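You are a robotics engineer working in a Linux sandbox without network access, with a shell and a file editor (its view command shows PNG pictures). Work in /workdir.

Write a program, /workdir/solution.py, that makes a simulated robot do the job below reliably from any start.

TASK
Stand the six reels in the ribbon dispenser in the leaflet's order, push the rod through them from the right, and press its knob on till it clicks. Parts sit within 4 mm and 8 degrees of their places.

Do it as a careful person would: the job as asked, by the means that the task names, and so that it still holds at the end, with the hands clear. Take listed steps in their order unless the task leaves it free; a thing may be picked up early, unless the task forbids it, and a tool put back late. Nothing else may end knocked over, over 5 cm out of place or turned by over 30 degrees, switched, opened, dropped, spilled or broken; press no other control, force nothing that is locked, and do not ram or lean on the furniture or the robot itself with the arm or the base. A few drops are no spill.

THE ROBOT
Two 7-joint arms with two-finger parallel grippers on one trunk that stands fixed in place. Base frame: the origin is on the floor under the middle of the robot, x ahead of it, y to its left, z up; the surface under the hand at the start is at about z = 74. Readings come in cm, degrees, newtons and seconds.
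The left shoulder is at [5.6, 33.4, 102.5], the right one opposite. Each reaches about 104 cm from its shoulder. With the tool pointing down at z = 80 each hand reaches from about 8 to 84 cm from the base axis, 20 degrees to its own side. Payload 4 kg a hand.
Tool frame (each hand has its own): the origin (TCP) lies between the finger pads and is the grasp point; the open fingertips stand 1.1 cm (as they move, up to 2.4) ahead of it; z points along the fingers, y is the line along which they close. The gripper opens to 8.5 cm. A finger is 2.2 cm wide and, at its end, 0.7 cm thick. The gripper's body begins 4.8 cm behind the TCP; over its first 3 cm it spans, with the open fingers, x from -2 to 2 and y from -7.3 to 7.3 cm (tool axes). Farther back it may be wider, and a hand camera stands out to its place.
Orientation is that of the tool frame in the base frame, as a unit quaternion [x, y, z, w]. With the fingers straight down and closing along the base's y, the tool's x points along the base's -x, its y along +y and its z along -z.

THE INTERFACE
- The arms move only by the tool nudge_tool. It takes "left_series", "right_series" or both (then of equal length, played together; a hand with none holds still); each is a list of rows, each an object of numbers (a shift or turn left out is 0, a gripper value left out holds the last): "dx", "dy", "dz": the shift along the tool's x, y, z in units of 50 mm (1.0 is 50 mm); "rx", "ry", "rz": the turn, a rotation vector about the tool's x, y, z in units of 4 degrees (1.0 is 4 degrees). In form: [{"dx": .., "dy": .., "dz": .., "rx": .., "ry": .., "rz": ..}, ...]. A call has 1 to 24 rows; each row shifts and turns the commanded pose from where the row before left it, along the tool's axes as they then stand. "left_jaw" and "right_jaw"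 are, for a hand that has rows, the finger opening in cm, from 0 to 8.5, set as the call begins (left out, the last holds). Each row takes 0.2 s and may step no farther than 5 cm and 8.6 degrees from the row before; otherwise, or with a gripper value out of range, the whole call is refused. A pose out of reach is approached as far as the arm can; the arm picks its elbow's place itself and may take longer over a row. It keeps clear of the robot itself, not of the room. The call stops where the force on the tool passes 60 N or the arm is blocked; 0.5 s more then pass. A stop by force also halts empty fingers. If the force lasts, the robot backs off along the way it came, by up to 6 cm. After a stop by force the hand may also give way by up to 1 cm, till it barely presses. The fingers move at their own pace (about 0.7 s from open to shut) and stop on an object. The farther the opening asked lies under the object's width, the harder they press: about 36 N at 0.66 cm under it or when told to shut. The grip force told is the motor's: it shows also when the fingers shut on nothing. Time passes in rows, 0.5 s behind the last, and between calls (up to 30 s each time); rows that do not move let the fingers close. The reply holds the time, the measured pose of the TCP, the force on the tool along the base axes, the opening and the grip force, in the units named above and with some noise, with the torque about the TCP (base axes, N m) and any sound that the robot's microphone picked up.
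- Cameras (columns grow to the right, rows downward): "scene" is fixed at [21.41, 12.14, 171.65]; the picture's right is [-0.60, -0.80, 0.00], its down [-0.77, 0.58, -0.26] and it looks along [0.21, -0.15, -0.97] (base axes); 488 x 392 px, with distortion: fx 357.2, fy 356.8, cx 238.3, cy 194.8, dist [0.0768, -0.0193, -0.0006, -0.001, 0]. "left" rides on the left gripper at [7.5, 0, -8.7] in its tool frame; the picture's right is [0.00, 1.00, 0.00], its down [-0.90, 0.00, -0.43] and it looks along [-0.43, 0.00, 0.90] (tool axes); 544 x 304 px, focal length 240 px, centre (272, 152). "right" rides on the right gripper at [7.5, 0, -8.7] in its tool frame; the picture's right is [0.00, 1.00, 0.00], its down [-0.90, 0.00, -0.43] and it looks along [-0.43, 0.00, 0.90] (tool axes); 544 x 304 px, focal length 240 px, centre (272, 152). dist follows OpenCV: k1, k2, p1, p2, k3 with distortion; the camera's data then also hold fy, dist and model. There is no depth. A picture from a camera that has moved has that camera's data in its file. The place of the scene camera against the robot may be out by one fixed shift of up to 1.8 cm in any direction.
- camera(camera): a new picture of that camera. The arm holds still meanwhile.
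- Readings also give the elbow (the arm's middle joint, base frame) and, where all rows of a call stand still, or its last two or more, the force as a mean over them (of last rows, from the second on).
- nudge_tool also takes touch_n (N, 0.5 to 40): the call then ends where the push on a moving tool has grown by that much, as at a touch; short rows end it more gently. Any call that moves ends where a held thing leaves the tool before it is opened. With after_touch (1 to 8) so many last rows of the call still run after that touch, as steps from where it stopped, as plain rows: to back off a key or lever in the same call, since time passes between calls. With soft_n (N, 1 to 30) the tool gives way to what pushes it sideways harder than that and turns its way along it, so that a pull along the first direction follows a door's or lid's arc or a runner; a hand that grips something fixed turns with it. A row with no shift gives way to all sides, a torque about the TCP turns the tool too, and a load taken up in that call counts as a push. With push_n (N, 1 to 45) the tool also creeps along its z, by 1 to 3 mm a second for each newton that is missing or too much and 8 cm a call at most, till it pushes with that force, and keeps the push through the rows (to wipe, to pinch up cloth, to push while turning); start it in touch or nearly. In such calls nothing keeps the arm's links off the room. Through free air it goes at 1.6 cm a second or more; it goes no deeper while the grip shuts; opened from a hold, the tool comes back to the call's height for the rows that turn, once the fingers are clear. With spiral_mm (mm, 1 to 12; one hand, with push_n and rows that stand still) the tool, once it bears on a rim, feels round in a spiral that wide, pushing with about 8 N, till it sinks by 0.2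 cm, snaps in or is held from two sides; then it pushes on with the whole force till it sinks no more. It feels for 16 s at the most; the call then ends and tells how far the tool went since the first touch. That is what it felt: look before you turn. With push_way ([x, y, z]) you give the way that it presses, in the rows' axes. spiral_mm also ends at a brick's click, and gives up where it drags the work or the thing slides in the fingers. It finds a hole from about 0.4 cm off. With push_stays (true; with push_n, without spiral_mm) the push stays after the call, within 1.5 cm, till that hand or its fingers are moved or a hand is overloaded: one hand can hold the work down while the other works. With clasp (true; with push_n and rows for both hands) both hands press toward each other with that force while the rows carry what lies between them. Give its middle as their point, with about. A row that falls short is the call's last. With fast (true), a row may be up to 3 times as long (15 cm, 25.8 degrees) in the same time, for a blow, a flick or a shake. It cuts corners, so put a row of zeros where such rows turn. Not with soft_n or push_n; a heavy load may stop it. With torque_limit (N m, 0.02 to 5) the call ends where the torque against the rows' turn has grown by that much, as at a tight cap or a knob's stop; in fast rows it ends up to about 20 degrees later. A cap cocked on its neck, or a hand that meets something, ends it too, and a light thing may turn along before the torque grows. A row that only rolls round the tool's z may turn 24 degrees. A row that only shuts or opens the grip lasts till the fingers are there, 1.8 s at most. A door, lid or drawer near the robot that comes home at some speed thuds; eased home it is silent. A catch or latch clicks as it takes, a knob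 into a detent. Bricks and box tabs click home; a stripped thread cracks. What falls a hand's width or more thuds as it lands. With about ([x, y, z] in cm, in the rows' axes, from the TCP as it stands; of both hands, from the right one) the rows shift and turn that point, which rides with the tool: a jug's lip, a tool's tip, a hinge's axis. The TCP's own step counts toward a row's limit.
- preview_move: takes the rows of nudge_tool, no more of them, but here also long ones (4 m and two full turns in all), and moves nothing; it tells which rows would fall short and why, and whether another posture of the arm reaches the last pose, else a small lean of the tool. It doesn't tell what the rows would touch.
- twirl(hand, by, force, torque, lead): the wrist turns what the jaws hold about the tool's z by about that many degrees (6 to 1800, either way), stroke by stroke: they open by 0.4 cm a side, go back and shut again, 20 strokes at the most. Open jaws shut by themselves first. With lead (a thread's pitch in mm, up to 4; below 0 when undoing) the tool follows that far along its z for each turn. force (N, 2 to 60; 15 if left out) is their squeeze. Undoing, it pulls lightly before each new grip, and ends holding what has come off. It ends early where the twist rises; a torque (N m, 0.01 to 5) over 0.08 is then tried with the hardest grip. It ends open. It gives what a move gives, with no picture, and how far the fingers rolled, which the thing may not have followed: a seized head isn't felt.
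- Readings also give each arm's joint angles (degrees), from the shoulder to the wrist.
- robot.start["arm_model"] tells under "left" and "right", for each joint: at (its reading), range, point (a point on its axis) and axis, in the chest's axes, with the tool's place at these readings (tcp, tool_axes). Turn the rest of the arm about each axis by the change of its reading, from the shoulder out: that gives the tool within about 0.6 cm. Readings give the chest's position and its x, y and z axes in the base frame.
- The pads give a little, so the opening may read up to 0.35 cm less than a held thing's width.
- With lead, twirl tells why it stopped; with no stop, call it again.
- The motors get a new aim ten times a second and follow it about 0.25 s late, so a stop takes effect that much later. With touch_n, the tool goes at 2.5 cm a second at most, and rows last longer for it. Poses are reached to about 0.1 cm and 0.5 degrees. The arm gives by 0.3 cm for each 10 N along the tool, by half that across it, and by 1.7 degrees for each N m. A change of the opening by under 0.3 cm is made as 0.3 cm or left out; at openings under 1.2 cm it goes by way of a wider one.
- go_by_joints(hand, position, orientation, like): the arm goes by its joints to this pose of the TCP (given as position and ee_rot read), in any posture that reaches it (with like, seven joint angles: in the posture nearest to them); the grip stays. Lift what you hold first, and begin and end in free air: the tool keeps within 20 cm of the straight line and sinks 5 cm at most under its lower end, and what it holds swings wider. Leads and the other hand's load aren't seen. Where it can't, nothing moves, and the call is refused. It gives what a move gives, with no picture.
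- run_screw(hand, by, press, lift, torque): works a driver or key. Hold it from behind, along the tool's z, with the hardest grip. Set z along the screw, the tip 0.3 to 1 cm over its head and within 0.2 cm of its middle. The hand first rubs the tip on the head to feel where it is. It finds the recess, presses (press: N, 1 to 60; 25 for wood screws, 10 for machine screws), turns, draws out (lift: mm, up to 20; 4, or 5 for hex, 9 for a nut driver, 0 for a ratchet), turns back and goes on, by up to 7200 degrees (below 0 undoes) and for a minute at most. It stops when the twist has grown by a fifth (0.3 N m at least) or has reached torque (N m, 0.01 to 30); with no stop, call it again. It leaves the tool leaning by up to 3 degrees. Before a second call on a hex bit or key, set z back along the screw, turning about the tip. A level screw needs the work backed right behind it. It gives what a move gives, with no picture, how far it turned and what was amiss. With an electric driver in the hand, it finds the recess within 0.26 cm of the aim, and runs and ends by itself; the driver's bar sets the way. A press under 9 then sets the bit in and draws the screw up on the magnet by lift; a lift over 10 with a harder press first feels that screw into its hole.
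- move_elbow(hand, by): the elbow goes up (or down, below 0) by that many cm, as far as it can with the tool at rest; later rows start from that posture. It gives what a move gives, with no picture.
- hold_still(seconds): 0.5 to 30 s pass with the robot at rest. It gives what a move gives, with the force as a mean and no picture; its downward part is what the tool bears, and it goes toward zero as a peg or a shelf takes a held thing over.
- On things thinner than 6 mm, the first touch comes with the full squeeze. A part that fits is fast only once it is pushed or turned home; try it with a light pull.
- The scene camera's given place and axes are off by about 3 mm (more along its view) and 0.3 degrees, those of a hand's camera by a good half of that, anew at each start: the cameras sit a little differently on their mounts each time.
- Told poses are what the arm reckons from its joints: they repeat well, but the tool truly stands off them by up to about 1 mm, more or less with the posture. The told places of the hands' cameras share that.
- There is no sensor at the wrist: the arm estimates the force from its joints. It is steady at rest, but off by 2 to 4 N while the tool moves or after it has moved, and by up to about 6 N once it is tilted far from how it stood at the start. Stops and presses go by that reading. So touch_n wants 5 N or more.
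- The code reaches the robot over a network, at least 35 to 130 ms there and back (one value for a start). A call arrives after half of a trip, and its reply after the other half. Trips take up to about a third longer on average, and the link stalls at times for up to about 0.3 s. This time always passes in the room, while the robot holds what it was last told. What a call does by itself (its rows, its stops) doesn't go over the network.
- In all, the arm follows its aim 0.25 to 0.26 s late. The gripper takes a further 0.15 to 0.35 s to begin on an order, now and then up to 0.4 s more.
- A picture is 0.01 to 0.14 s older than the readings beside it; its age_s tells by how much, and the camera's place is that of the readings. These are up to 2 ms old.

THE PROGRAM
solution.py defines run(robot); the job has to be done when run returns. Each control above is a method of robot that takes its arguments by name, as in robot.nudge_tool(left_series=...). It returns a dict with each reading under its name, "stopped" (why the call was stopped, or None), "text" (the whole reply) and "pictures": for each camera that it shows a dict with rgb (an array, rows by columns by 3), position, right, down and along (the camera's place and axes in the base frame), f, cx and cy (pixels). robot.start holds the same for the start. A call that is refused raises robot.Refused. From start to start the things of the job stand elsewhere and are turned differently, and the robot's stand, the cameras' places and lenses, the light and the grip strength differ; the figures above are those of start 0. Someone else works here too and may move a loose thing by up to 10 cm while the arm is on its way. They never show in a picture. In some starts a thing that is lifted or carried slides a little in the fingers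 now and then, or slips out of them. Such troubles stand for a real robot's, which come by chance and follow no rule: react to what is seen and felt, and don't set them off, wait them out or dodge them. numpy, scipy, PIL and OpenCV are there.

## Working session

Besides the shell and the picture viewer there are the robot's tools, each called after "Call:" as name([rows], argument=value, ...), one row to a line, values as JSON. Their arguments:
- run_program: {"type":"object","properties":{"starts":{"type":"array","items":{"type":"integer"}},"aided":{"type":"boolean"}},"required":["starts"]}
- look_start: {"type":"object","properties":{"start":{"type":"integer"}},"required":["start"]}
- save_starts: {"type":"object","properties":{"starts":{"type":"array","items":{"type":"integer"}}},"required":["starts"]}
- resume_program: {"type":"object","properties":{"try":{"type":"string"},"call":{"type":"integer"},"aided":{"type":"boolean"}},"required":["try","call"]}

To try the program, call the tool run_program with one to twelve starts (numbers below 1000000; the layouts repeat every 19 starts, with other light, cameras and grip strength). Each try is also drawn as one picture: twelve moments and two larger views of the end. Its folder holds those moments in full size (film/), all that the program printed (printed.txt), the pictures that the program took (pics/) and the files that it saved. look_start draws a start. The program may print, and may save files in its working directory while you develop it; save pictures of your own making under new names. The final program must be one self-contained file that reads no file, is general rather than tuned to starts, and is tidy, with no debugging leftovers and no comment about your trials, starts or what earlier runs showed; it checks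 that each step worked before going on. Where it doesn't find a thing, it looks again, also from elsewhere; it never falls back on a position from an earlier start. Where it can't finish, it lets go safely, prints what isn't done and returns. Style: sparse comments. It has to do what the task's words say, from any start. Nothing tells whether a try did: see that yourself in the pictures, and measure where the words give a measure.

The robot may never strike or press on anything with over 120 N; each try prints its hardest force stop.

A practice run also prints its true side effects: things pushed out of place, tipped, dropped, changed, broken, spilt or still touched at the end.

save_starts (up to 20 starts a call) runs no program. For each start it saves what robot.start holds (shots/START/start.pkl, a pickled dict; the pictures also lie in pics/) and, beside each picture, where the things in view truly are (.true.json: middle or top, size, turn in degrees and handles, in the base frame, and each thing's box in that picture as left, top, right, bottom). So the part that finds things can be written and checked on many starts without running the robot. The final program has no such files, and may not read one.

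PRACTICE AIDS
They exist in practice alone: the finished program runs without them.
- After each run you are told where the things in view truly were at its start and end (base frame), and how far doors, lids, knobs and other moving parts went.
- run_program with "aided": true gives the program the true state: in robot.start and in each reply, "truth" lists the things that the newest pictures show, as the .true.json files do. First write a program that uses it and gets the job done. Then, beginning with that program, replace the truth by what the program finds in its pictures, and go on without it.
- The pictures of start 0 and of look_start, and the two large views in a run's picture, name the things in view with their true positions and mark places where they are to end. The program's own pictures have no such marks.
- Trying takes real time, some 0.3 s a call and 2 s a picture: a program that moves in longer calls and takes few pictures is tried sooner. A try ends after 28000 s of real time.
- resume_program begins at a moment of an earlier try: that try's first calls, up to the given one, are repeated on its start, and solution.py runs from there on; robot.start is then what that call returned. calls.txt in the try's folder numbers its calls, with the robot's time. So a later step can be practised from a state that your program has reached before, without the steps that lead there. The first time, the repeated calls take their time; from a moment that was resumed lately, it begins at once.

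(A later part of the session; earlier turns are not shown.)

```bash
cd /workdir && ls && wc -l src/*.py && cat src/a_vision.py
```

```text
base.py
build.sh
colstat.py
ed.py
meas.py
meas2.py
meas3.py
meas4.py
mont.py
moves.py
off.py
ov.py
pics
plan.py
runs
shots
slides.py
solution.py
src
src_v1
src_v2
start0
t1.py
t10.py
t11.py
t12.py
t13.py
t14.py
t15.py
t16.py
t17.py
t18.py
t19.py
t2.py
t3.py
t4.py
t5.py
t6.py
t7.py
t8.py
t9.py
tomo.py
tomo2.py
zoom.py
  545 src/a_vision.py
  185 src/b_motion.py
  582 src/c_job.py
   96 src/d_dev.py
   39 src/x_knob.py
   70 src/x_rod.py
 1517 total
"""Stand six reels in a ribbon dispenser, push the rod through and press its knob on.

Lengths are in cm, angles in degrees, poses are 4 x 4 matrices. Every part has its own
y along its axis; the dispenser's y points to the left and its origin lies between its holes.
"""
import collections
import contextlib
import itertools

import cv2
import numpy as np
from scipy.optimize import linear_sum_assignment
from scipy.spatial.transform import Rotation

X, Y, Z = np.eye(3)
TABLE_Z = 74.0
BOARD_HEIGHT, BOARD_HALF = 0.6, (15.0, 30.0)
HOLE_HEIGHT, HALF_LENGTH, HALF_WIDTH, WALL = 3.9, 11.7, 3.4, 0.9
SLOT_PITCH = 3.4
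REEL_RADIUS, REEL_WIDTH = 2.7, 2.0
SHAFT_RADIUS, SHAFT_LENGTH, HANDLE_RADIUS, HANDLE_LENGTH = 0.4, 24.6, 0.88, 3.4
KNOB_RADIUS, KNOB_LENGTH = 1.0, 2.2
KNOB_SEAT = SHAFT_LENGTH - HALF_LENGTH
# How far from an outline edges are sought, round by round, when a pose is known only roughly (px).
WIDE = (8, 6, 4, 3, 2, 1.5)
REEL_TINTS = ("white", "brown", "pink", "purple", "teal", "yellow")

# Colour classes as (least hue, most hue, least saturation, most saturation) in log chroma,
# taken against the board's mat.
TINTS = {
    "teal": (150, 200, 0.22, 9), "purple": (40, 75, 0.3, 9), "pink": (2, 33, 0.24, 0.62),
    "red": (-14, 17, 0.62, 9), "brown": (-43, -14, 0.24, 0.8), "yellow": (-86, -65, 0.46, 9),
    "brass": (-84, -55, 0.3, 9),
}


def unit(v):
    return v / np.maximum(np.linalg.norm(v, axis=-1, keepdims=True), 1e-9)


def shift(x=0.0, y=0.0, z=0.0):
    pose = np.eye(4)
    pose[:3, 3] = x, y, z
    return pose


def spin(rotvec):
    pose = np.eye(4)
    pose[:3, :3] = Rotation.from_rotvec(rotvec, degrees=True).as_matrix()
    return pose


def placed(point, yaw=0.0, rise=0.0):
    return shift(*point) @ spin(Z * yaw) @ spin(X * rise)


def carry(pose, points):
    return np.asarray(points, float) @ pose[:3, :3].T + pose[:3, 3]


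def inverse(pose):
    return np.linalg.inv(pose)


def origin(pose):
    return pose[:3, 3].copy()


def yaw_of(pose):
    return np.degrees(np.arctan2(-pose[0, 1], pose[1, 1]))


def rise_of(pose):
    return np.degrees(np.arcsin(np.clip(pose[2, 1], -1, 1)))


def tilt_of(pose):
    return np.degrees(np.arccos(np.clip(pose[2, 2], -1, 1)))


def wrap(angle, middle=0.0, period=360.0):
    return (angle - middle + period / 2) % period - period / 2 + middle


def rotvec_of(pose):
    return Rotation.from_matrix(pose[:3, :3]).as_rotvec(degrees=True)


def ramp(value, width):
    return np.clip(value / width + 0.5, 0, 1)


class Box:
    def __init__(self, low, high):
        self.low, self.high = np.minimum(low, high), np.maximum(low, high)
        self.corners = np.array(list(itertools.product(*zip(self.low, self.high))))

    def blocks(self, points, eye):
        way = eye - points + 1e-9
        a, b = (self.low + 0.03 - points) / way, (self.high - 0.03 - points) / way
        return np.minimum(a, b).max(1).clip(0) < np.maximum(a, b).min(1).clip(None, 1)


class Lines:
    """Straight edges. With a tint they bound a patch of that colour around `centre`."""

    def __init__(self, segments, spacing, tint=None, centre=(0, 0, 0)):
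        self.tint, self.centre = tint, np.array(centre, float)
        points, tangents = [], []
        for a, b in np.array(segments, float):
            count = max(2, round(np.linalg.norm(b - a) / spacing))
            points.append(a + np.outer((np.arange(count) + 0.5) / count, b - a))
            tangents.append(np.tile(unit(b - a), (count, 1)))
        self.points, self.tangents = np.vstack(points), np.vstack(tangents)

    def outline(self, eye):
        return self.points, self.tangents


class Cylinder:
    """`hollow` is how far its mantle lies below its rims."""

    def __init__(self, radius, start, end, tint=None, bevel=0.05, rims=(0, 1), hollow=0.0, spacing=0.3):
        self.radius, self.ends, self.tint = radius, (start, end), tint
        self.bevel, self.rims, self.hollow = bevel, rims, hollow
        self.centre = Y * (start + end) / 2
        angles = np.linspace(0, 2 * np.pi, int(16 + 5 * radius / spacing), endpoint=False)
        self.ring = np.stack([np.cos(angles), 0 * angles, np.sin(angles)], 1)
        self.corners = np.vstack([self.ring * radius + Y * y for y in self.ends])

    def outline(self, eye):
        """The silhouette as seen from `eye`."""
        radius, ends = self.radius - self.bevel, (self.ends[0] + self.bevel, self.ends[1] - self.bevel)
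        points, tangents = [], []
        for k in self.rims:
            cap_seen = (eye[1] - ends[k]) * (2 * k - 1) > 0
            ring = self.ring[(self.ring @ eye > radius) != cap_seen]
            points.append(ring * radius + Y * ends[k])
            tangents.append(np.cross(ring, Y))
        distance, radius = np.hypot(eye[0], eye[2]), radius - self.hollow
        if distance > radius:
            along = np.linspace(ends[0] + 0.25, ends[1] - 0.25, int(5 + 2.5 * (ends[1] - ends[0])))
            for side in (1, -1):
                angle = np.arctan2(eye[2], eye[0]) + side * np.arccos(radius / distance)
                points.append(np.outer(along, Y) + radius * np.array([np.cos(angle), 0, np.sin(angle)]))
                tangents.append(np.tile(Y, (len(along), 1)))
        points, tangents = np.vstack(points), np.vstack(tangents)
        outward = unit(np.cross(tangents, eye - points))
        outward *= np.sign((outward * (points - self.centre)).sum(1, keepdims=True))
        return points + self.bevel * outward, tangents

    def blocks(self, points, eye):
        way = eye - points + 1e-9
        a, b = ((y - points[:, 1]) / way[:, 1] for y in (self.ends[0] + self.bevel, self.ends[1] - self.bevel))
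        first, last = np.minimum(a, b).clip(0), np.maximum(a, b).clip(None, 1)
        flat, flat_way = points[:, ::2], way[:, ::2]
        nearest = np.clip(-(flat * flat_way).sum(1) / (flat_way ** 2).sum(1), first, last)
        distance = np.linalg.norm(flat + flat_way * nearest[:, None], axis=1)
        return (first < last) & (distance < self.radius - self.hollow - self.bevel)


class Shape:
    def __init__(self, parts, solids=None):
        self.parts, self.solids = parts, parts if solids is None else solids


def dispenser_shape():
    """The labelled side, which is the lower one, lies toward -x."""
    w, outer, inner, foot, top = HALF_WIDTH, HALF_LENGTH, HALF_LENGTH - WALL, -HOLE_HEIGHT, 1.6
    ends, solids = [], [Box((-w, -outer, foot), (w, outer, -REEL_RADIUS))]
    for s in (1, -1):
        ends += [[(-w, s * y, z), (w, s * y, z)] for y, z in ((outer, top), (inner, top), (outer, foot))]
        for x in (w, -w):
            ends += [[(x, s * inner, top), (x, s * outer, top)], [(x, s * outer, foot), (x, s * outer, top)]]
        solids += [Box((-w, s * inner, foot), (w, s * outer, top))]
    solids += [Box((x, -outer, foot), (np.sign(x) * w, outer, z)) for x, z in ((-3.1, 0.3), (-2.78, -0.08), (3.1, 1.1))]
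    rims = (-w, 0.3), (-3.1, 0.3), (-2.78, -0.08), (w, 1.1), (3.1, 1.1), (-w, foot), (w, foot)
    sides = [[(x, -inner, z), (x, inner, z)] for x, z in rims]
    ring = Cylinder(0.5, 0, 0).ring[::2] * 0.5
    holes = [[a + Y * y, b + Y * y] for y in (outer, -outer) for a, b in zip(ring, np.roll(ring, 1, 0))]
    return Shape([Lines(ends + holes, 0.3), Lines(sides, 0.9)], solids)


def board_shape():
    corners = [(14.4 * x, 29.4 * y, 0) for x, y in ((1, 1), (1, -1), (-1, -1), (-1, 1), (1, 1))]
    return Shape([Lines(list(zip(corners, corners[1:])), 0.8, "dark")], [])


def pads_shape():
    """The outline of the fully open finger pads, in the tool frame."""
    inner, half, tip, corner, outer, root = 4.258, 1.066, 1.111, 0.934, 4.93, -2.608
    edges = np.array([
        [(-half, inner, -2.4), (-half, inner, 0.5)], [(-0.6, inner, tip), (0.6, inner, tip)],
        [(1.0, inner + 0.1, corner), (1.0, inner + 0.6, corner)], [(half, outer, 0.25), (half, outer, 0.7)],
        [(-half, inner + 0.1, root), (-half, inner + 0.4, root)]])
    return Shape([Lines(edges * (1, s, 1), 0.12, "dark", (0, s * 4.6, -0.8)) for s in (1, -1)], [])


def reel_shape(tint):
    return Shape([Cylinder(REEL_RADIUS, -REEL_WIDTH / 2, REEL_WIDTH / 2, tint, hollow=0.27)])


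def knob_shape(tint):
    """Its bore opens toward -y."""
    return Shape([Cylinder(KNOB_RADIUS, -KNOB_LENGTH / 2, KNOB_LENGTH / 2, tint, bevel=0.25, spacing=0.1)])


DISPENSER, BOARD, PADS = dispenser_shape(), board_shape(), pads_shape()
SHAPES = {tint: reel_shape(tint) for tint in REEL_TINTS}
SHAPES["knob"], BARE_KNOB = knob_shape("red"), knob_shape(None)
# The rod's origin is its tip.
SHAFT = Shape([Cylinder(SHAFT_RADIUS, -SHAFT_LENGTH, 0, "brass", bevel=0.15, rims=(1,))])
TIP = Shape([Cylinder(SHAFT_RADIUS, -1.0, 0, "brass", bevel=0.15, rims=(1,), spacing=0.1)])
HANDLE = Shape([Cylinder(HANDLE_RADIUS, -SHAFT_LENGTH - HANDLE_LENGTH, -SHAFT_LENGTH, "brown", bevel=0.2)])
SHAPES["rod"] = Shape(SHAFT.parts + HANDLE.parts)
MOUNT = shift(7.51, 0, -8.68) @ spin(Y * -25.5) @ spin(Z * 90)


def fingertip(opening):
    """How far the fingertips stand ahead of the TCP."""
    return np.sqrt(5.7 ** 2 - (opening / 2 - 0.62) ** 2) - 3.3


class View:
    """A hand camera's picture, with the camera's pose."""

    def __init__(self, picture, tool, mount, opening):
        self.tool, self.eye = tool, tool @ mount
        self.focal, self.middle = picture["f"], np.array([picture["cx"], picture["cy"]]) - 0.5
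        raw = np.asarray(picture["rgb"], np.float32)
        self.rgb = cv2.GaussianBlur(raw, (0, 0), 0.6)
        self.log = np.log(cv2.GaussianBlur(raw, (0, 0), 0.8) + 4)
        self.chroma = self.log[..., ::2] - self.log[..., 1:2]
        self.maps = {}
        self.free = np.ones(raw.shape[:2], np.uint8)
        half, tip = opening / 2, fingertip(opening)
        for s in (1, -1):
            finger = Box((-1.1, s * half, tip - 3.8), (1.1, s * (half + 1.4), tip))
            knuckle = Box((-1.5, s * (half + 0.4), tip - 5.0), (1.7, s * (half + 2.9), tip - 3.0))
            link = Box((-1.5, s * 1.5, -7.0), (2.0, s * 6.8, -6.0))
            self.hide(carry(tool, finger.corners))
            self.hide(carry(tool, np.vstack([knuckle.corners, link.corners])))

    def balance(self, board, fallback):
        """Take colours against the board's mat; returns the mat's own, or `fallback` if little of it shows."""
        inner = self.cover(carry(board, np.array([(1, 1, 0), (1, -1, 0), (-1, -1, 0), (-1, 1, 0)]) * (13, 28, 0)))
        chroma = self.chroma[(inner & self.free > 0) & (np.linalg.norm(self.chroma - fallback, axis=2) < 0.2)]
        mat = np.median(chroma, axis=0) if len(chroma) > 25000 else fallback
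        self.chroma -= np.float32(mat)
        return mat

    def project(self, points):
        local = carry(inverse(self.eye), points)
        return local[..., :2] / np.maximum(local[..., 2:], 0.5) * self.focal + self.middle

    def on_level(self, pixel, z):
        ray = self.eye[:3, :3] @ np.append((np.array(pixel) - self.middle) / self.focal, 1)
        return origin(self.eye) + ray * (z - self.eye[2, 3]) / min(ray[2], -0.05)

    def cover(self, points):
        mask = np.zeros_like(self.free)
        hull = cv2.convexHull(np.round(self.project(points).clip(-4000, 4000) * 8).astype(np.int32))
        return cv2.fillConvexPoly(mask, hull, 1, shift=3)

    def hide(self, points):
        self.free[cv2.dilate(self.cover(points), np.ones((3, 3))) > 0] = 0

    def sample(self, image, pixels, border=cv2.BORDER_REPLICATE):
        pixels = np.float32(pixels if pixels.ndim == 3 else pixels[:, None])
        return cv2.remap(image, pixels, None, cv2.INTER_LINEAR, borderMode=border)

    def shows(self, pixels):
        inside = ((pixels > 2) & (pixels < np.array(self.free.shape[::-1]) - 3)).all(1)
        return inside & (self.sample(self.free, pixels)[:, 0] > 0)

    def map(self, tint):
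        """How much each pixel belongs to a colour class, from 0 to 1."""
        if tint not in self.maps:
            if tint == "dark":
                found = 1 - self.rgb.mean(2) / np.percentile(self.rgb, 90)
            elif tint == "white":
                # White is a little more magenta than the mat and bluer than wood, in warm or cool light.
                red, blue = cv2.split(cv2.GaussianBlur(self.chroma, (0, 0), 0.8))
                light = self.log.mean(2)
                found = (ramp(0.038 - abs(0.82 * red + 0.57 * blue - 0.072), 0.025) * ramp(0.07 - abs(blue - 0.05), 0.03)
                         * ramp(light - np.median(light) + 1.0, 0.3))
            else:
                low, high, least, most = TINTS[tint]
                saturation = np.linalg.norm(self.chroma, axis=2)
                hue = wrap(np.degrees(np.arctan2(self.chroma[..., 1], self.chroma[..., 0])), (low + high) / 2)
                found = (ramp(np.minimum(hue - low, high - hue), 8)
                         * ramp(saturation - least, 0.6 * least) * ramp(most - saturation, 0.1))
            self.maps[tint] = np.float32(found)
        return self.maps[tint]

    def edges(self, tint, pixels, normals, reach):
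        """The offset to the best edge along each normal, and whether there is one."""
        steps = np.arange(-reach - 0.75, reach + 0.76, 0.25)
        line = pixels[:, None] + normals[:, None] * steps[:, None]
        aside = (normals[:, ::-1] * (1, -1))[:, None]
        image = self.map(tint) if tint else self.rgb
        profile = sum(self.sample(image, line + k * aside) for k in (-1, 0, 1)) / 3
        drop = profile[:, :-6] - profile[:, 6:]
        if not tint:
            drop = 2.5 * np.linalg.norm(drop, axis=2) / (profile.mean((1, 2))[:, None] + 30)
        steps = steps[3:-3]
        inner = drop[:, 1:-1]
        peaks = (inner >= drop[:, :-2]) & (inner > drop[:, 2:])
        merit = peaks * inner * (1 - 0.5 * (steps[1:-1] / reach) ** 2)
        rows, best = np.arange(len(drop)), merit.argmax(1) + 1
        a, b, c = (drop[rows, best + k] for k in (-1, 0, 1))
        offset = steps[best] + 0.125 * (a - c) / np.minimum(a - 2 * b + c, -1e-6)
        return offset, merit.max(1) > 0.1


def seen_outline(view, shape, part, pose, blockers=()):
    """Visible outline points of a part: world points, pixels and outward pixel normals."""
    points, tangents = part.outline(carry(inverse(pose), origin(view.eye)))
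    ahead, points = carry(pose, points + 0.01 * tangents), carry(pose, points)
    pixels = view.project(points)
    normals = unit(view.project(ahead) - pixels)[:, ::-1] * (1, -1)
    normals[((pixels - view.project(carry(pose, part.centre))) * normals).sum(1) < 0] *= -1
    seen = view.shows(pixels)
    for other, other_pose in [(shape, pose), *blockers]:
        back = inverse(other_pose)
        for solid in other.solids:
            seen &= ~solid.blocks(carry(back, points), carry(back, origin(view.eye)))
    return points[seen], pixels[seen], normals[seen]


def fit(views, shape, pose, freedom, reaches=(4, 3, 2, 1.5), about=None, blockers=()):
    """Fit a shape's outline to the pictures' edges.

    `freedom` tells how far it may be expected to shift along and turn round the axes of the frame
    `about`. Returns the pose and, for the worst part, the share of its outline that lies on an edge.
    """
    about = pose if about is None else about
    # The seventh unknown is how much colour patches are swollen by blur.
    stiffness = np.diag(1 / np.maximum([*freedom, 1.0], 1e-4) ** 2)
    moved = np.zeros(7)
    for reach in reaches:
        rows = []
        for view, (index, part) in itertools.product(views, enumerate(shape.parts)):
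            points, pixels, normals = seen_outline(view, shape, part, pose, blockers)
            if len(points):
                pull = np.stack([((view.project(points + 0.01 * axis) - pixels) * normals).sum(1) * 100
                                 for axis in about[:3, :3].T], 1)
                twist = np.radians(np.cross(carry(inverse(about), points), pull))
                constants = np.tile((part.tint in (*TINTS, "white"), index), (len(points), 1))
                rows.append(np.column_stack([pull, twist, constants, *view.edges(part.tint, pixels, normals, reach)]))
        if sum(map(len, rows)) < 12:
            return pose, 0.0
        rows, step = np.vstack(rows), np.zeros(7)
        slopes, (indices, offsets, found) = rows[:, :7], rows[:, 7:].T
        for scale in np.array([1, 0.6, 0.35, 0.25]) * reach:
            weighted = slopes.T * found / (1 + ((offsets - slopes @ step) / scale) ** 2)
            step = np.linalg.solve(weighted @ slopes + stiffness, weighted @ offsets - stiffness @ moved)
        moved[:6] += step[:6]
        pose = about @ shift(*step[:3]) @ spin(step[3:6]) @ inverse(about) @ pose
    hits = found * (abs(offsets - slopes @ step) < 0.5 * reach)
    return pose, min(hits[indices == k].sum() / ((indices == k).sum() + 3) for k in range(len(shape.parts)))


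def best_fit(views, shape, starts, freedom, *more, **options):
    return max((fit(views, shape, start, freedom, *more, **options) for start in starts), key=lambda found: found[1])


def scan(views, shape, centre, reach, yaws, cell=0.25, keep=4):
    """Search a level area for a shape's top outline; returns the likeliest poses, best first."""
    groups = {}
    for part in shape.parts:
        points, tangents = part.outline(Z * 1e4)
        for point, tangent in zip(points, tangents):
            across = int(abs(tangent[0]) > 0.7)
            if point[2] > -1 and abs(tangent[2]) < 0.7:
                sign = np.sign((point - part.centre)[across])
                groups.setdefault((part.tint, round(point[2] * 2) / 2, across), []).append((*point[:2], sign))
    size = np.ceil(abs(np.vstack(list(groups.values()))[:, :2]).max(0) / cell).astype(int) + 1
    span = round(reach / cell)
    grid = np.dstack(np.meshgrid(*(np.arange(-n, n + 1) * cell for n in size + span), indexing="ij"))
    found = []
    for yaw in yaws:
        frame, total = placed(centre, yaw), 0
        for view, ((tint, z, across), members) in itertools.product(views, groups.items()):
            pixels = view.project(carry(frame, np.dstack([grid, np.full(grid.shape[:2], z)])))
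            plan = cv2.GaussianBlur(view.sample(view.map(tint) if tint else view.rgb, pixels), (0, 0), 0.8)
            slope = [cv2.Sobel(plan, -1, k, 1 - k, ksize=1) for k in (across, 1 - across)]
            if tint:
                edge = -np.clip(slope[0] * 5, -1, 1)
            else:
                own, other = (np.linalg.norm(s, axis=2) / (plan.mean(2) + 30) for s in slope)
                edge = (own - other) / (own + other + 0.25)
            edge *= view.sample(view.free, pixels, cv2.BORDER_CONSTANT)
            kernel = np.zeros(2 * size + 1, np.float32)
            for x, y, sign in members:
                kernel[round(x / cell) + size[0], round(y / cell) + size[1]] += sign if tint else 1
            total = total + cv2.filter2D(edge, -1, kernel)[size[0]:-size[0], size[1]:-size[1]]
        best = np.array(np.unravel_index(total.argmax(), total.shape))
        found.append((total.max(), frame @ shift(*(best - span) * cell)))
    return [pose for _, pose in sorted(found, key=lambda item: -item[0])[:keep]]


def patches(view, tint, least_area, most=5):
    """The largest patches of a colour, as (convex mask, centre pixel)."""
    mask = cv2.morphologyEx(np.uint8(view.map(tint) > 0.5) & view.free, cv2.MORPH_OPEN, np.ones((2, 2)))
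    outlines = cv2.findContours(mask, cv2.RETR_EXTERNAL, cv2.CHAIN_APPROX_SIMPLE)[0]
    found = []
    for outline in sorted(outlines, key=cv2.contourArea, reverse=True)[:most]:
        if cv2.contourArea(outline) >= least_area:
            patch = cv2.fillConvexPoly(np.zeros_like(mask), cv2.convexHull(outline), 1)
            found.append((patch, np.argwhere(patch).mean(0)[::-1]))
    return found


def overlap(view, body, pose, patch):
    cover = view.cover(carry(pose, body.corners))
    return np.count_nonzero(cover & patch) / max(1, np.count_nonzero(cover & view.free | patch))


def filled(view, tint, pose):
    """How much of the top of a reel at `pose` shows that colour."""
    eye = carry(inverse(pose), origin(view.eye))
    angles = np.arctan2(eye[0], eye[2]) + np.linspace(-0.6, 0.6, 9)
    points = [(2.5 * np.sin(angle), y, 2.5 * np.cos(angle)) for angle in angles for y in (-0.6, 0, 0.6)]
    return view.sample(view.map(tint), view.project(carry(pose, points)), cv2.BORDER_CONSTANT).mean()


def ground(board, point):
    """The height of the board or the table under a point."""
    return board[2, 3] - BOARD_HEIGHT * np.any(abs(carry(inverse(board), point)[:2]) > BOARD_HALF)


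def near_board(board, point):
    x, y, _ = carry(inverse(board), point)
    return -BOARD_HALF[0] - 13 < x < BOARD_HALF[0] + 5 and abs(y) < BOARD_HALF[1] + 13


def find_board(views, centre):
    poses = scan(views, BOARD, centre, 30, np.arange(-20, 21, 2), cell=0.4, keep=3)
    return best_fit(views, BOARD, poses, [1, 1, 0.5, 0, 0, 2])


def best_dispenser(views, starts, contents, held=()):
    """`contents` are the shapes that stand in it, with their poses in its frame."""
    fits = (fit(views, DISPENSER, start, [0.3, 0.3, 0.1, 0, 0, 1.5], (3, 2, 1.5, 1.5),
                blockers=[*held, *((shape, start @ pose) for shape, pose in contents)]) for start in starts)
    pose, support = max(fits, key=lambda found: found[1])
    pose[2, 3] = starts[0][2, 3]
    return pose, support


def follow_dispenser(views, pose, contents, held):
    """The dispenser's pose, given that it is still within a centimetre of `pose`."""
    return best_dispenser(views, [pose @ shift(x, y) for x in (0, -0.4, 0.4) for y in (0, -0.5, 0.5)], contents, held)


def find_dispenser(views, centre, reach, yaws, contents, flips=(0,)):
    starts = [pose @ shift(x) @ spin(Z * flip) for pose in scan(views, DISPENSER, centre, reach, yaws, keep=3)
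              for x in (-0.8, -0.4, 0, 0.4, 0.8) for flip in flips]
    return best_dispenser(views, starts, contents)


def tilted_dispenser(view, level):
    """The dispenser with one side on something, from the level pose that looks most like it."""
    sight = origin(view.eye) - origin(level)
    starts = [shift(*sight / sight[2] * lift) @ level @ shift(x) @ spin((pitch, roll, 0)) @ spin(Z * flip)
              for lift, x, pitch, roll, flip in itertools.product((0.5, 1.8), (-0.8, 0, 0.8), (-6, 0, 6), range(-20, 21, 10), (0, 180))]
    return best_fit([view], DISPENSER, starts, [0.4, 0.4, 0.5, 2, 4, 1.5], (4, 3, 2, 1.5, 1.5))


def labelled(view, pose):
    """Whether the dispenser's wall toward -x bears the label, which is less red than the wall beside it."""
    def redness(span):
        points = [(-HALF_WIDTH, s * y, z) for y in np.linspace(*span, 12) for s in (1, -1) for z in (-1, -1.4, -1.8)]
        return view.sample(view.chroma, view.project(carry(pose, points)))[..., 0].mean()

    return redness((7, 10)) - redness((0, 5.5)) > 0.12


def find_round(view, shape, board, raised=0.0):
    """A reel or the knob, on its rim or on a face; `raised` is how high its holder may keep it."""
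    body = shape.parts[0]
    rests = [(body.radius + lift, yaw, 0) for lift in {0, raised} for yaw in range(-90, 90, 15)]
    rests.append((body.ends[1], 0, 90))
    guesses = []
    for patch, centre in patches(view, body.tint, 30):
        point = view.on_level(centre, board[2, 3] + body.radius)
        if near_board(board, point):
            for height, yaw, rise in rests:
                pose = placed(view.on_level(centre, ground(board, point) + height), yaw_of(board) + yaw, rise)
                guesses.append((overlap(view, body, pose, patch), pose, patch))
    best = None, 0.0
    for _, pose, patch in sorted(guesses, key=lambda guess: -guess[0])[:4]:
        freedom = [0.6, 0.6, 0.01, 0, 0, 8 * (rise_of(pose) < 45)]
        pose, support = fit([view], shape, pose, freedom, (6, 4, 3, 2), placed(origin(pose), yaw_of(board)))
        score = overlap(view, body, pose, patch)
        if support > 0.4 and score > max(0.6, best[1]):
            best = pose, score
    return best[0]


def bore_shade(views, knob):
    """How much darker than its ring the middle of the knob's -y face is."""
    view = max(views, key=lambda view: -unit(carry(inverse(knob), origin(view.eye)))[1])

    def redness(xs):
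        return view.sample(view.log, view.project(carry(knob, [(x, -KNOB_LENGTH / 2, 0) for x in xs])))[..., 0].mean()

    return redness((-0.65, -0.55, 0.55, 0.65)) - redness((-0.12, 0, 0.12))


def find_rod(view, board):
    best = None, 0.3
    yaws, along = np.radians(np.arange(360)), np.arange(3, SHAFT_LENGTH, 0.3)
    for (patch, centre), height in itertools.product(patches(view, "brown", 30), (1.0, 2.0)):
        point = view.on_level(centre, board[2, 3] + height)
        if not near_board(board, point):
            continue
        rays = point + np.stack([-np.sin(yaws), np.cos(yaws), 0 * yaws], 1)[:, None] * along[:, None]
        yaw = view.sample(view.map("brass"), view.project(rays), cv2.BORDER_CONSTANT).sum(1).argmax()
        pose = placed(point, yaw) @ shift(0, SHAFT_LENGTH + HANDLE_LENGTH / 2)
        pose, support = fit([view], SHAPES["rod"], pose, [0.5, 0.5, 0.2, 0.5, 0, 2], about=placed(point, yaw))
        if support > best[1] and overlap(view, HANDLE.parts[0], pose, patch) > 0.5:
            best = pose, support
    return best[0]


def read_order(view, level):
    """The reels' colours, from the knob's end on, in the leaflet's picture of the finished dispenser."""
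    maps = np.dstack([view.map(tint) for tint in REEL_TINTS[1:]])
    maps = np.dstack([(1 - maps.max(2)) * (view.log.mean(2) > np.median(view.log) - 0.5), maps])
    places = (2.5 - np.arange(6)) * SLOT_PITCH
    best = None, 0.5
    for (_, knob), (_, handle) in itertools.product(patches(view, "red", 4, 10), patches(view, "brown", 4, 20)):
        knob, handle = view.on_level(knob, level), view.on_level(handle, level)
        if not 8 < np.linalg.norm(knob - handle) < 20:
            continue
        line = knob + np.outer((KNOB_SEAT - places) / (KNOB_SEAT + HALF_LENGTH + HANDLE_LENGTH / 2), handle - knob)
        across = np.cross(handle - knob, Z) * 0.04
        pixels = view.project(line[:, None] + np.outer((-1, 0, 1), across))
        shares = np.column_stack([view.sample(np.float32(tint), pixels).mean(1) for tint in maps.transpose(2, 0, 1)])
        slots, tints = linear_sum_assignment(shares, maximize=True)
        if shares[slots, tints].min() > best[1] and view.shows(pixels[:, 1]).all():
            best = [REEL_TINTS[k] for k in tints], shares[slots, tints].min()
    return best[0]
```

```bash
cd /workdir && cat src/b_motion.py src/d_dev.py build.sh plan.py ed.py ov.py
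```

```text
DOWN = spin(Y * 180)
WRIST_BACK, WRIST_REACH = 31.0, (28.0, 70.0)
POSTURE = [0, 15, 0, 90, 0, 80, 90]
TRAVEL_Z = TABLE_Z + 15
OPEN = 8.5


class Trouble(Exception):
    """A step that did not work."""


def facing(point, yaw, pitch=0.0, lean=0.0):
    """A tool pose: fingers down and rolled by `yaw`, then swung round y by `pitch` and round x by `lean`."""
    return shift(*point) @ spin((lean, pitch, 0)) @ spin(Z * yaw) @ DOWN


def back(distance):
    return shift(0, 0, -distance)


def apart(a, b):
    """The distance and the angle between two poses."""
    between = inverse(a) @ b
    return np.linalg.norm(origin(between)), np.linalg.norm(rotvec_of(between))


def clearance(tool, opening, things):
    """Roughly, the least distance from a hand to some shapes at their poses."""
    points = np.vstack([carry(inverse(tool) @ pose, part.outline(Z * 100)[0])
                        for shape, pose in things for part in shape.parts])
    balls = [((0, s * (opening / 2 + out), z), radius) for s in (1, -1)
             for out, z, radius in ((0.4, 1, 0.9), (0.5, -1, 1.1), (1.7, -3.5, 2))]
    balls += [((7.5, 0, -9.5), 3), ((0, 0, -7), 4), ((0, 0, -12), 4.5), ((0, 0, -18), 5)]
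    return min(np.linalg.norm(points - centre, axis=1).min() - radius for centre, radius in balls)


class Rig:
    def __init__(self, robot):
        self.robot, self.reply, self.heard = robot, robot.start, []
        self.left, self.right = Hand(self, "left"), Hand(self, "right")

    def nudge(self, **arguments):
        try:
            self.reply = self.robot.nudge_tool(**arguments)
        except self.robot.Refused as refusal:
            raise Trouble(f"a move was refused: {refusal}") from refusal
        self.heard += [line for line in self.reply["text"].splitlines() if line.startswith("heard")]

    def check_loads(self):
        for hand in (self.left, self.right):
            told = f"({hand.side} hand): the held thing left" in (self.reply["stopped"] or "")
            if hand.load and (told or hand.opening < hand.jaw + 0.2):
                name, hand.load = hand.load, None
                raise Trouble(f"the {name} has slipped out of the {hand.side} hand")


class Hand:
    def __init__(self, rig, side):
        self.rig, self.side, self.sign = rig, side, 1 if side == "left" else -1
        self.shoulder = np.array(rig.reply["chest position"]) + rig.reply["arm_model"][side]["point"][1]
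        self.aim, self.mount, self.mat_chroma = self.pose, MOUNT, np.array([0, -0.06])
        # What it holds, that thing's pose in the tool frame, and the tool's pose when taking it.
        self.load = self.grip = self.taken_at = None
        self.jaw = OPEN

    def reading(self, name):
        return self.rig.reply[f"{self.side}_{name}"]

    @property
    def pose(self):
        return shift(*self.reading("position")) @ spin(Rotation.from_quat(self.reading("ee_rot")).as_rotvec(True))

    @property
    def opening(self):
        return self.reading("opening")

    @property
    def other(self):
        return self.rig.right if self is self.rig.left else self.rig.left

    @property
    def held(self):
        return self.pose @ self.grip

    def calibrate(self, picture):
        """Find how the camera sits on the hand from the open fingers in its picture."""
        view = View(picture, np.eye(4), MOUNT, self.opening)
        view.free[:] = 1
        pads, support = fit([view], PADS, np.eye(4), [0.12, 0.12, 0.17, 0.1, 0.1, 0.1], WIDE, MOUNT)
        if support > 0.6:
            self.mount = inverse(pads) @ MOUNT

    def view(self, picture=None):
        picture = picture or self.rig.robot.camera(camera=self.side)["pictures"][self.side]
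        return View(picture, self.pose, self.mount, self.opening)

    def angles(self, pose):
        """The inverse of `facing`, with the yaw inside this wrist's range."""
        swing = unit(np.cross(-Z, pose[:3, 2])) * np.degrees(np.arccos(np.clip(-pose[2, 2], -1, 1)))
        return np.array([wrap(yaw_of(spin(-swing) @ pose), 140 * self.sign), swing[1], swing[0]])

    def span(self, pose):
        return np.linalg.norm(carry(pose, -Z * WRIST_BACK) - self.shoulder)

    def stretch(self, pose):
        """How far the wrist would be outside its easy reach."""
        return max(WRIST_REACH[0] - self.span(pose), self.span(pose) - WRIST_REACH[1])

    def easy(self, frame, relative, swing=(0, -40, 0)):
        """`frame @ relative`, swung round the frame by as little of `swing` as the reach allows."""
        poses = [frame @ spin(np.multiply(swing, share)) @ relative for share in sorted(np.linspace(-1, 1, 21), key=abs)]
        return next((pose for pose in poses if self.stretch(pose) <= 0), min(poses, key=self.stretch))

    def settle(self):
        """Take up the posture, elbow up, in which the wrist has the range that `angles` assumes."""
        for x, y, z in ((40, 30, 30), (44, 24, 34), (36, 36, 38), (46, 36, 28)):
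            goal = facing((x, y * self.sign, TABLE_Z + z), 90 * self.sign)
            try:
                self.rig.reply = self.rig.robot.go_by_joints(
                    hand=self.side, position=origin(goal).tolist(), like=POSTURE,
                    orientation=Rotation.from_matrix(goal[:3, :3]).as_quat().tolist())
            except self.rig.robot.Refused:
                continue
            self.aim = self.pose
            if np.allclose(self.reading("joint angles"), POSTURE, atol=90):
                return

    def path(self, goals, step, swing):
        """Poses from the commanded one through the goals, at most a step and a swing apart."""
        path = [self.aim]
        for goal in goals:
            start, way = origin(path[-1]), origin(goal) - origin(path[-1])
            angles, turn = self.angles(path[-1]), self.angles(goal) - self.angles(path[-1])
            count = int(max(np.linalg.norm(way) / step, np.linalg.norm(turn) / swing)) + 1
            path += [facing(start + way * k / count, *(angles + turn * k / count)) for k in range(1, count + 1)]
        return path

    def series(self, path):
        steps = [inverse(a) @ b for a, b in zip(path[:24], path[1:25])]
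        rows = [np.r_[origin(step) / 5, rotvec_of(step) / 4].tolist() for step in steps]
        return {f"{self.side}_series": [dict(zip(("dx", "dy", "dz", "rx", "ry", "rz"), row)) for row in rows]}

    def move(self, *goals, jaw=None, step=4.5, rest=2, **options):
        """Go through the goals; tells whether nothing stopped the move."""
        path = self.path(goals or [self.aim], step, 7.5)
        path += path[-1:] * rest
        if jaw is not None:
            options[f"{self.side}_jaw"] = self.jaw = jaw
        while len(path) > 1:
            self.rig.nudge(**self.series(path), **options)
            stopped, path = self.rig.reply["stopped"], path[min(24, len(path) - 1):]
            self.aim = self.pose if stopped else path[0]
            self.rig.check_loads()
            if stopped:
                return False
        return True

    def set_jaw(self, opening):
        self.move(jaw=opening, rest=0)

    def go(self, *goals, **options):
        """A move through free air that has to arrive."""
        for _ in range(3):
            if not self.move(*goals, **options):
                raise Trouble(f"the {self.side} hand was stopped: {self.rig.reply['stopped']}")
            distance, angle = apart(self.pose, goals[-1])
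            if distance < 0.3 and angle < 1.2:
                return
            self.aim, goals = self.pose, goals[-1:]
        raise Trouble(f"the {self.side} hand can't reach {origin(goals[-1]).round()}")

    def travel(self, goal, height=TRAVEL_Z, **options):
        """Go to a pose by way of a height that clears everything on the board."""
        lifted = [shift(0, 0, max(0, height - pose[2, 3])) @ pose for pose in (self.aim, goal)]
        self.go(*lifted, goal, **options)

    def trim(self, point, within):
        """Shift the hand till the held thing's origin is on a point."""
        for _ in range(6):
            error = point - origin(self.held)
            if np.hypot(error[0], error[2]) < within:
                break
            self.move(shift(*0.6 * error) @ self.aim)


# ---- development tail ----
import pickle as _pk, time as _time, traceback as _tb
np.set_printoptions(suppress=True, precision=2, linewidth=200)
_run, _log, _T, _job = run, [], {}, [None]
def _f(x):
    if isinstance(x, np.ndarray) and x.shape == (4, 4): return f"{origin(x)} yaw {yaw_of(x):.1f} rise {rise_of(x):.1f}"
    if isinstance(x, (tuple, list)): return "(" + ", ".join(map(_f, x)) + ")"
    if isinstance(x, (float, np.floating)): return f"{x:.2f}"
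    if isinstance(x, Hand): return x.side
    if isinstance(x, View): return f"v{x.n}"
    return str(x) if not callable(x) else ""
import builtins as _b
_out = []
def print(*a):
    line = " ".join(_f(x) for x in a); _out.append(line)
    if not line.startswith((" ", "[")): _b.print(f"{_calls[0]}:", line)
def _true(key):
    for n, t in _T.items():
        if key in n and "leaflet" not in n and not (key == "rod" and "knob" in n) and not (key == "dispenser" and "rod" in n): return f"TRUE {t['centre']} {t['yaw']} {t['tilt']}"
    return ""
def _wrap(owner, name, show=None):
    old = getattr(owner, name) if owner else globals()[name]
    def new(*a, **k):
        if show is None: print(f"[{_calls[0]}] {name}", *a[1:3])
        r = old(*a, **k)
        if show: print(f"   {name}", *show(a, r))
        return r
    setattr(owner, name, new) if owner else globals().__setitem__(name, new)
_calls = [0]
class _Robot:
    def __init__(s, r): s.r = r; s.start = r.start; s.Refused = r.Refused
    def __getattr__(s, n):
        f = getattr(s.r, n)
        def g(**k):
            _calls[0] += 1
            r = f(**k)
            for t in r.get("truth", None) or []: _T[t["name"]] = t
            extra = [l for l in r["text"].split("\n") if l.startswith(("heard", "stopped")) or "short" in l or "reach" in l]
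            if extra: _out.append(f"      !{_calls[0]} {[e[:190] for e in extra]}")
            return r
        return g
_view = Hand.view
def _v(self, picture=None):
    picture = picture or self.rig.robot.camera(camera=self.side)["pictures"][self.side]
    v = _view(self, picture); v.n = len(_log); j = _job[0]
    _log.append(dict(pic=dict(rgb=cv2.imencode(".png", np.asarray(picture["rgb"]))[1], f=picture["f"], cx=picture["cx"], cy=picture["cy"]), tool=self.pose, mount=self.mount, opening=self.opening, side=self.side, mat=self.mat_chroma, call=_calls[0],
                     truth=dict(_T), board=j.board, dispenser=j.dispenser, seated=set(j.seated), order=j.order, held={h.side: (h.load, h.held) for h in (j.left, j.right) if h.load}))
    return v
Hand.view = _v
_init = Job.__init__
def _i(self, robot): _job[0] = self; _init(self, robot)
Job.__init__ = _i
for _n in ("read_leaflet", "straighten", "stand_reel", "thread_rod", "bring_rod", "retake_rod", "turn_over", "inspect", "take_knob", "press_knob", "search", "search_dispenser", "take", "put_back"):
    if hasattr(Job, _n): _wrap(Job, _n)
_wrap(Job, "spot", lambda a, r: (a[1], a[2], r, _true(a[2])))
_wrap(None, "find_board", lambda a, r: (a[0], r, _true("board")))
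_wrap(None, "find_dispenser", lambda a, r: (a[0], r, _true("dispenser")))
_wrap(None, "follow_dispenser", lambda a, r: (a[0], r, _true("dispenser")))
_wrap(None, "read_order", lambda a, r: (a[0], r))
# scenario: (load, nth move while holding it, share of the way, tilt before letting go)
_plan, _count, _move = [], collections.Counter(), Hand.move
def _m(self, *goals, **k):
    if self.load: _count[self.load] += 1
    for name, n, share, tilt in _plan:
        if name == self.load and (_count[name] == n or isinstance(n, float) and (name, n) not in _count and _job[0].rod_in and _job[0].along(self) > n):
            _count[name, n] = 1
            path = self.path(goals or [self.aim], 1, 3)
            _move(self, *path[1:max(2, int(len(path) * share))][::3], path[max(1, int(len(path) * share) - 1)], rest=0)
            if tilt == "lose":
                print("DROP", name, self.held); self.load = None; self.set_jaw(3.5); _move(self, self.aim @ back(4)); raise Trouble("emulated loss")
            if isinstance(tilt, tuple): _move(self, shift(*tilt) @ self.aim)
            elif tilt:
                c = origin(self.held); _move(self, shift(*c) @ spin(self.held[:3, 0] * tilt) @ shift(*-c) @ self.aim)
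            print("DROP", name, self.held)
            jaw = self.jaw; s = self.series([self.aim, self.aim])
            self.rig.nudge(**s, **{self.side + "_jaw": min(8.5, jaw + 2.5)}); self.rig.nudge(**s, **{self.side + "_jaw": jaw})
            self.rig.check_loads()
    return _move(self, *goals, **k)
Hand.move = _m
_PLANS = {}
def run(robot):
    for t in robot.start.get("truth", []):
        if "board" in t["name"]: _plan.extend(next((p for c, p in _PLANS.items() if np.allclose(c, t["centre"][:2], atol=0.25)), []))
    t0 = _time.process_time()
    try: _run(_Robot(robot))
    except Exception: _b.print(_tb.format_exc())
    finally:
        if "truth" in robot.start:
            for t in robot.camera(camera="scene")["truth"]: _T[t["name"]] = t
            d = _T["ribbon dispenser"]; D = inverse(placed((*d["centre"][:2], 78.5), d["yaw"] + 90))
            got = np.array([carry(D, t["centre"]) for k in (*(c + " " for c in ("white", "teal", "yellow", "pink", "brown", "purple")), "dispenser rod", "rod knob") for n, t in _T.items() if n.startswith(k)])
            want = np.outer([8.5, 5.1, 1.7, -1.7, -5.1, -8.5, -1.2, 12.8], Y)
            _b.print("GOOD" if got.shape == want.shape and abs(got - want).max() < 0.5 else "BAD", "knob-rod", round(np.linalg.norm(got[-1] - got[-2]), 2), end=" ")
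        _pk.dump(_log, open("views.pkl", "wb")); open("log.txt", "w").write("\n".join(_out) + "\n"); _b.print("cpu", round(_time.process_time() - t0), "views", len(_log), "END", "snapped" if _job[0].snapped else "NOT DONE")
#!/bin/bash
cd /workdir
if [ "$1" = final ]; then cat src/a_vision.py src/b_motion.py src/c_job.py > solution.py; else cat src/a_vision.py src/b_motion.py src/c_job.py src/d_dev.py > solution.py; fi
python3 -c "import ast,sys; ast.parse(open('solution.py').read())" && python3 -c "import solution"
import sys,re,json,glob
def centre(k):
    for f in glob.glob(f'/workdir/shots/{k%19}/pics/*.true.json')+glob.glob(f'/workdir/shots/{k%19+19}/pics/*.true.json'):
        j=json.load(open(f)); j=j if isinstance(j,list) else j.get('things',j)
        for t in j:
            if 'board' in t['name']: return tuple(t['centre'][:2])
p={centre(k):v for k,v in eval(sys.argv[1]).items()}
s=open('/workdir/solution.py').read().replace('_PLANS = {}','_PLANS = '+repr(p)); open('/workdir/solution.py','w').write(s); print(p)
def edit(p,pairs):
    s=open(p).read()
    for a,b in pairs:
        if isinstance(a,tuple):
            i=s.index(a[0]); j=s.index(a[1],i) if a[1] else len(s); s=s[:i]+b+s[j:]
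        else:
            assert s.count(a)==1,(s.count(a),a); s=s.replace(a,b)
    open(p,'w').write(s)
import sys,pickle,glob,time,json
import numpy as np, cv2
from mont import mont
_src=''.join(open(f'/workdir/src/{n}.py').read() for n in ('a_vision','b_motion','c_job'))
exec(compile(_src,'sol','exec'),globals())
np.set_printoptions(suppress=True,precision=2,linewidth=200)
_L={}
def log(run):
    if run not in _L: _L[run]=pickle.load(open(glob.glob(f'/workdir/runs/{run:03d}_*/views.pkl' if isinstance(run,int) else '/workdir/runs/%03d_start%d/views.pkl'%tuple(map(int,run.split('.'))))[0],'rb'))
    return _L[run]
def V(run,n,bal=True):
    e=log(run)[n]; p=dict(e['pic']); p['rgb']=cv2.imdecode(p['rgb'],1)
    v=View(p,e['tool'],e['mount'],e['opening']); v.e=e; v.raw=p['rgb']
    if bal and e['board'] is not None: v.balance(e['board'],e['mat'])
    return v
def true(v,key):
    for n,t in v.e['truth'].items():
        if key in n and 'leaflet' not in n and not (key=='rod' and 'knob' in n) and not (key=='dispenser' and 'rod' in n): return t
COL=dict(teal=(200,200,0),purple=(255,0,130),pink=(200,150,255),red=(0,0,255),brown=(30,70,140),yellow=(0,255,255),brass=(0,140,0),white=(255,255,255))
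def paint(v,tints=('white','brass','teal','purple','pink','red','brown','yellow')):
    o=np.zeros(v.rgb.shape)
    for t in tints:
        m=v.map(t)[...,None]; o=o*(1-m)+m*np.array(COL[t])
    return o.astype(np.uint8)
def draw(v,items=(),s=2,mask=False,base=None,label=None):
    im=v.raw[:,:,::-1].copy() if base is None else base.copy()
    if mask: im[v.free==0,2]=np.minimum(im[v.free==0,2],200)+50
    im=cv2.resize(im,None,fx=s,fy=s,interpolation=cv2.INTER_CUBIC)
    for sh,pose,*bl in items:
        for part in sh.parts:
            for q in seen_outline(v,sh,part,pose,*bl)[1]: cv2.circle(im,tuple(((q+.5)*s*16).astype(int)),12,(0,255,0),-1,cv2.LINE_AA,4)
    if label is not None: cv2.putText(im,str(label),(5,15),0,.5,(0,255,255))
    return im
def save(ims,cols=2,name='m1',scale=1): cv2.imwrite(f'/workdir/pics/{name}.png',mont(ims,cols,scale))
if __name__=='__main__':
    r=sys.argv[1]; r=r if '.' in r else int(r); ns=[int(a) for a in sys.argv[2:] if a!='p']
    if 'p' in sys.argv: save(sum(([draw(V(r,n),s=1.5,label=n),draw(V(r,n),s=1.5,base=paint(V(r,n)))] for n in ns),[]))
    else: save([draw(V(r,n),s=1,label=n) for n in ns],3)
```

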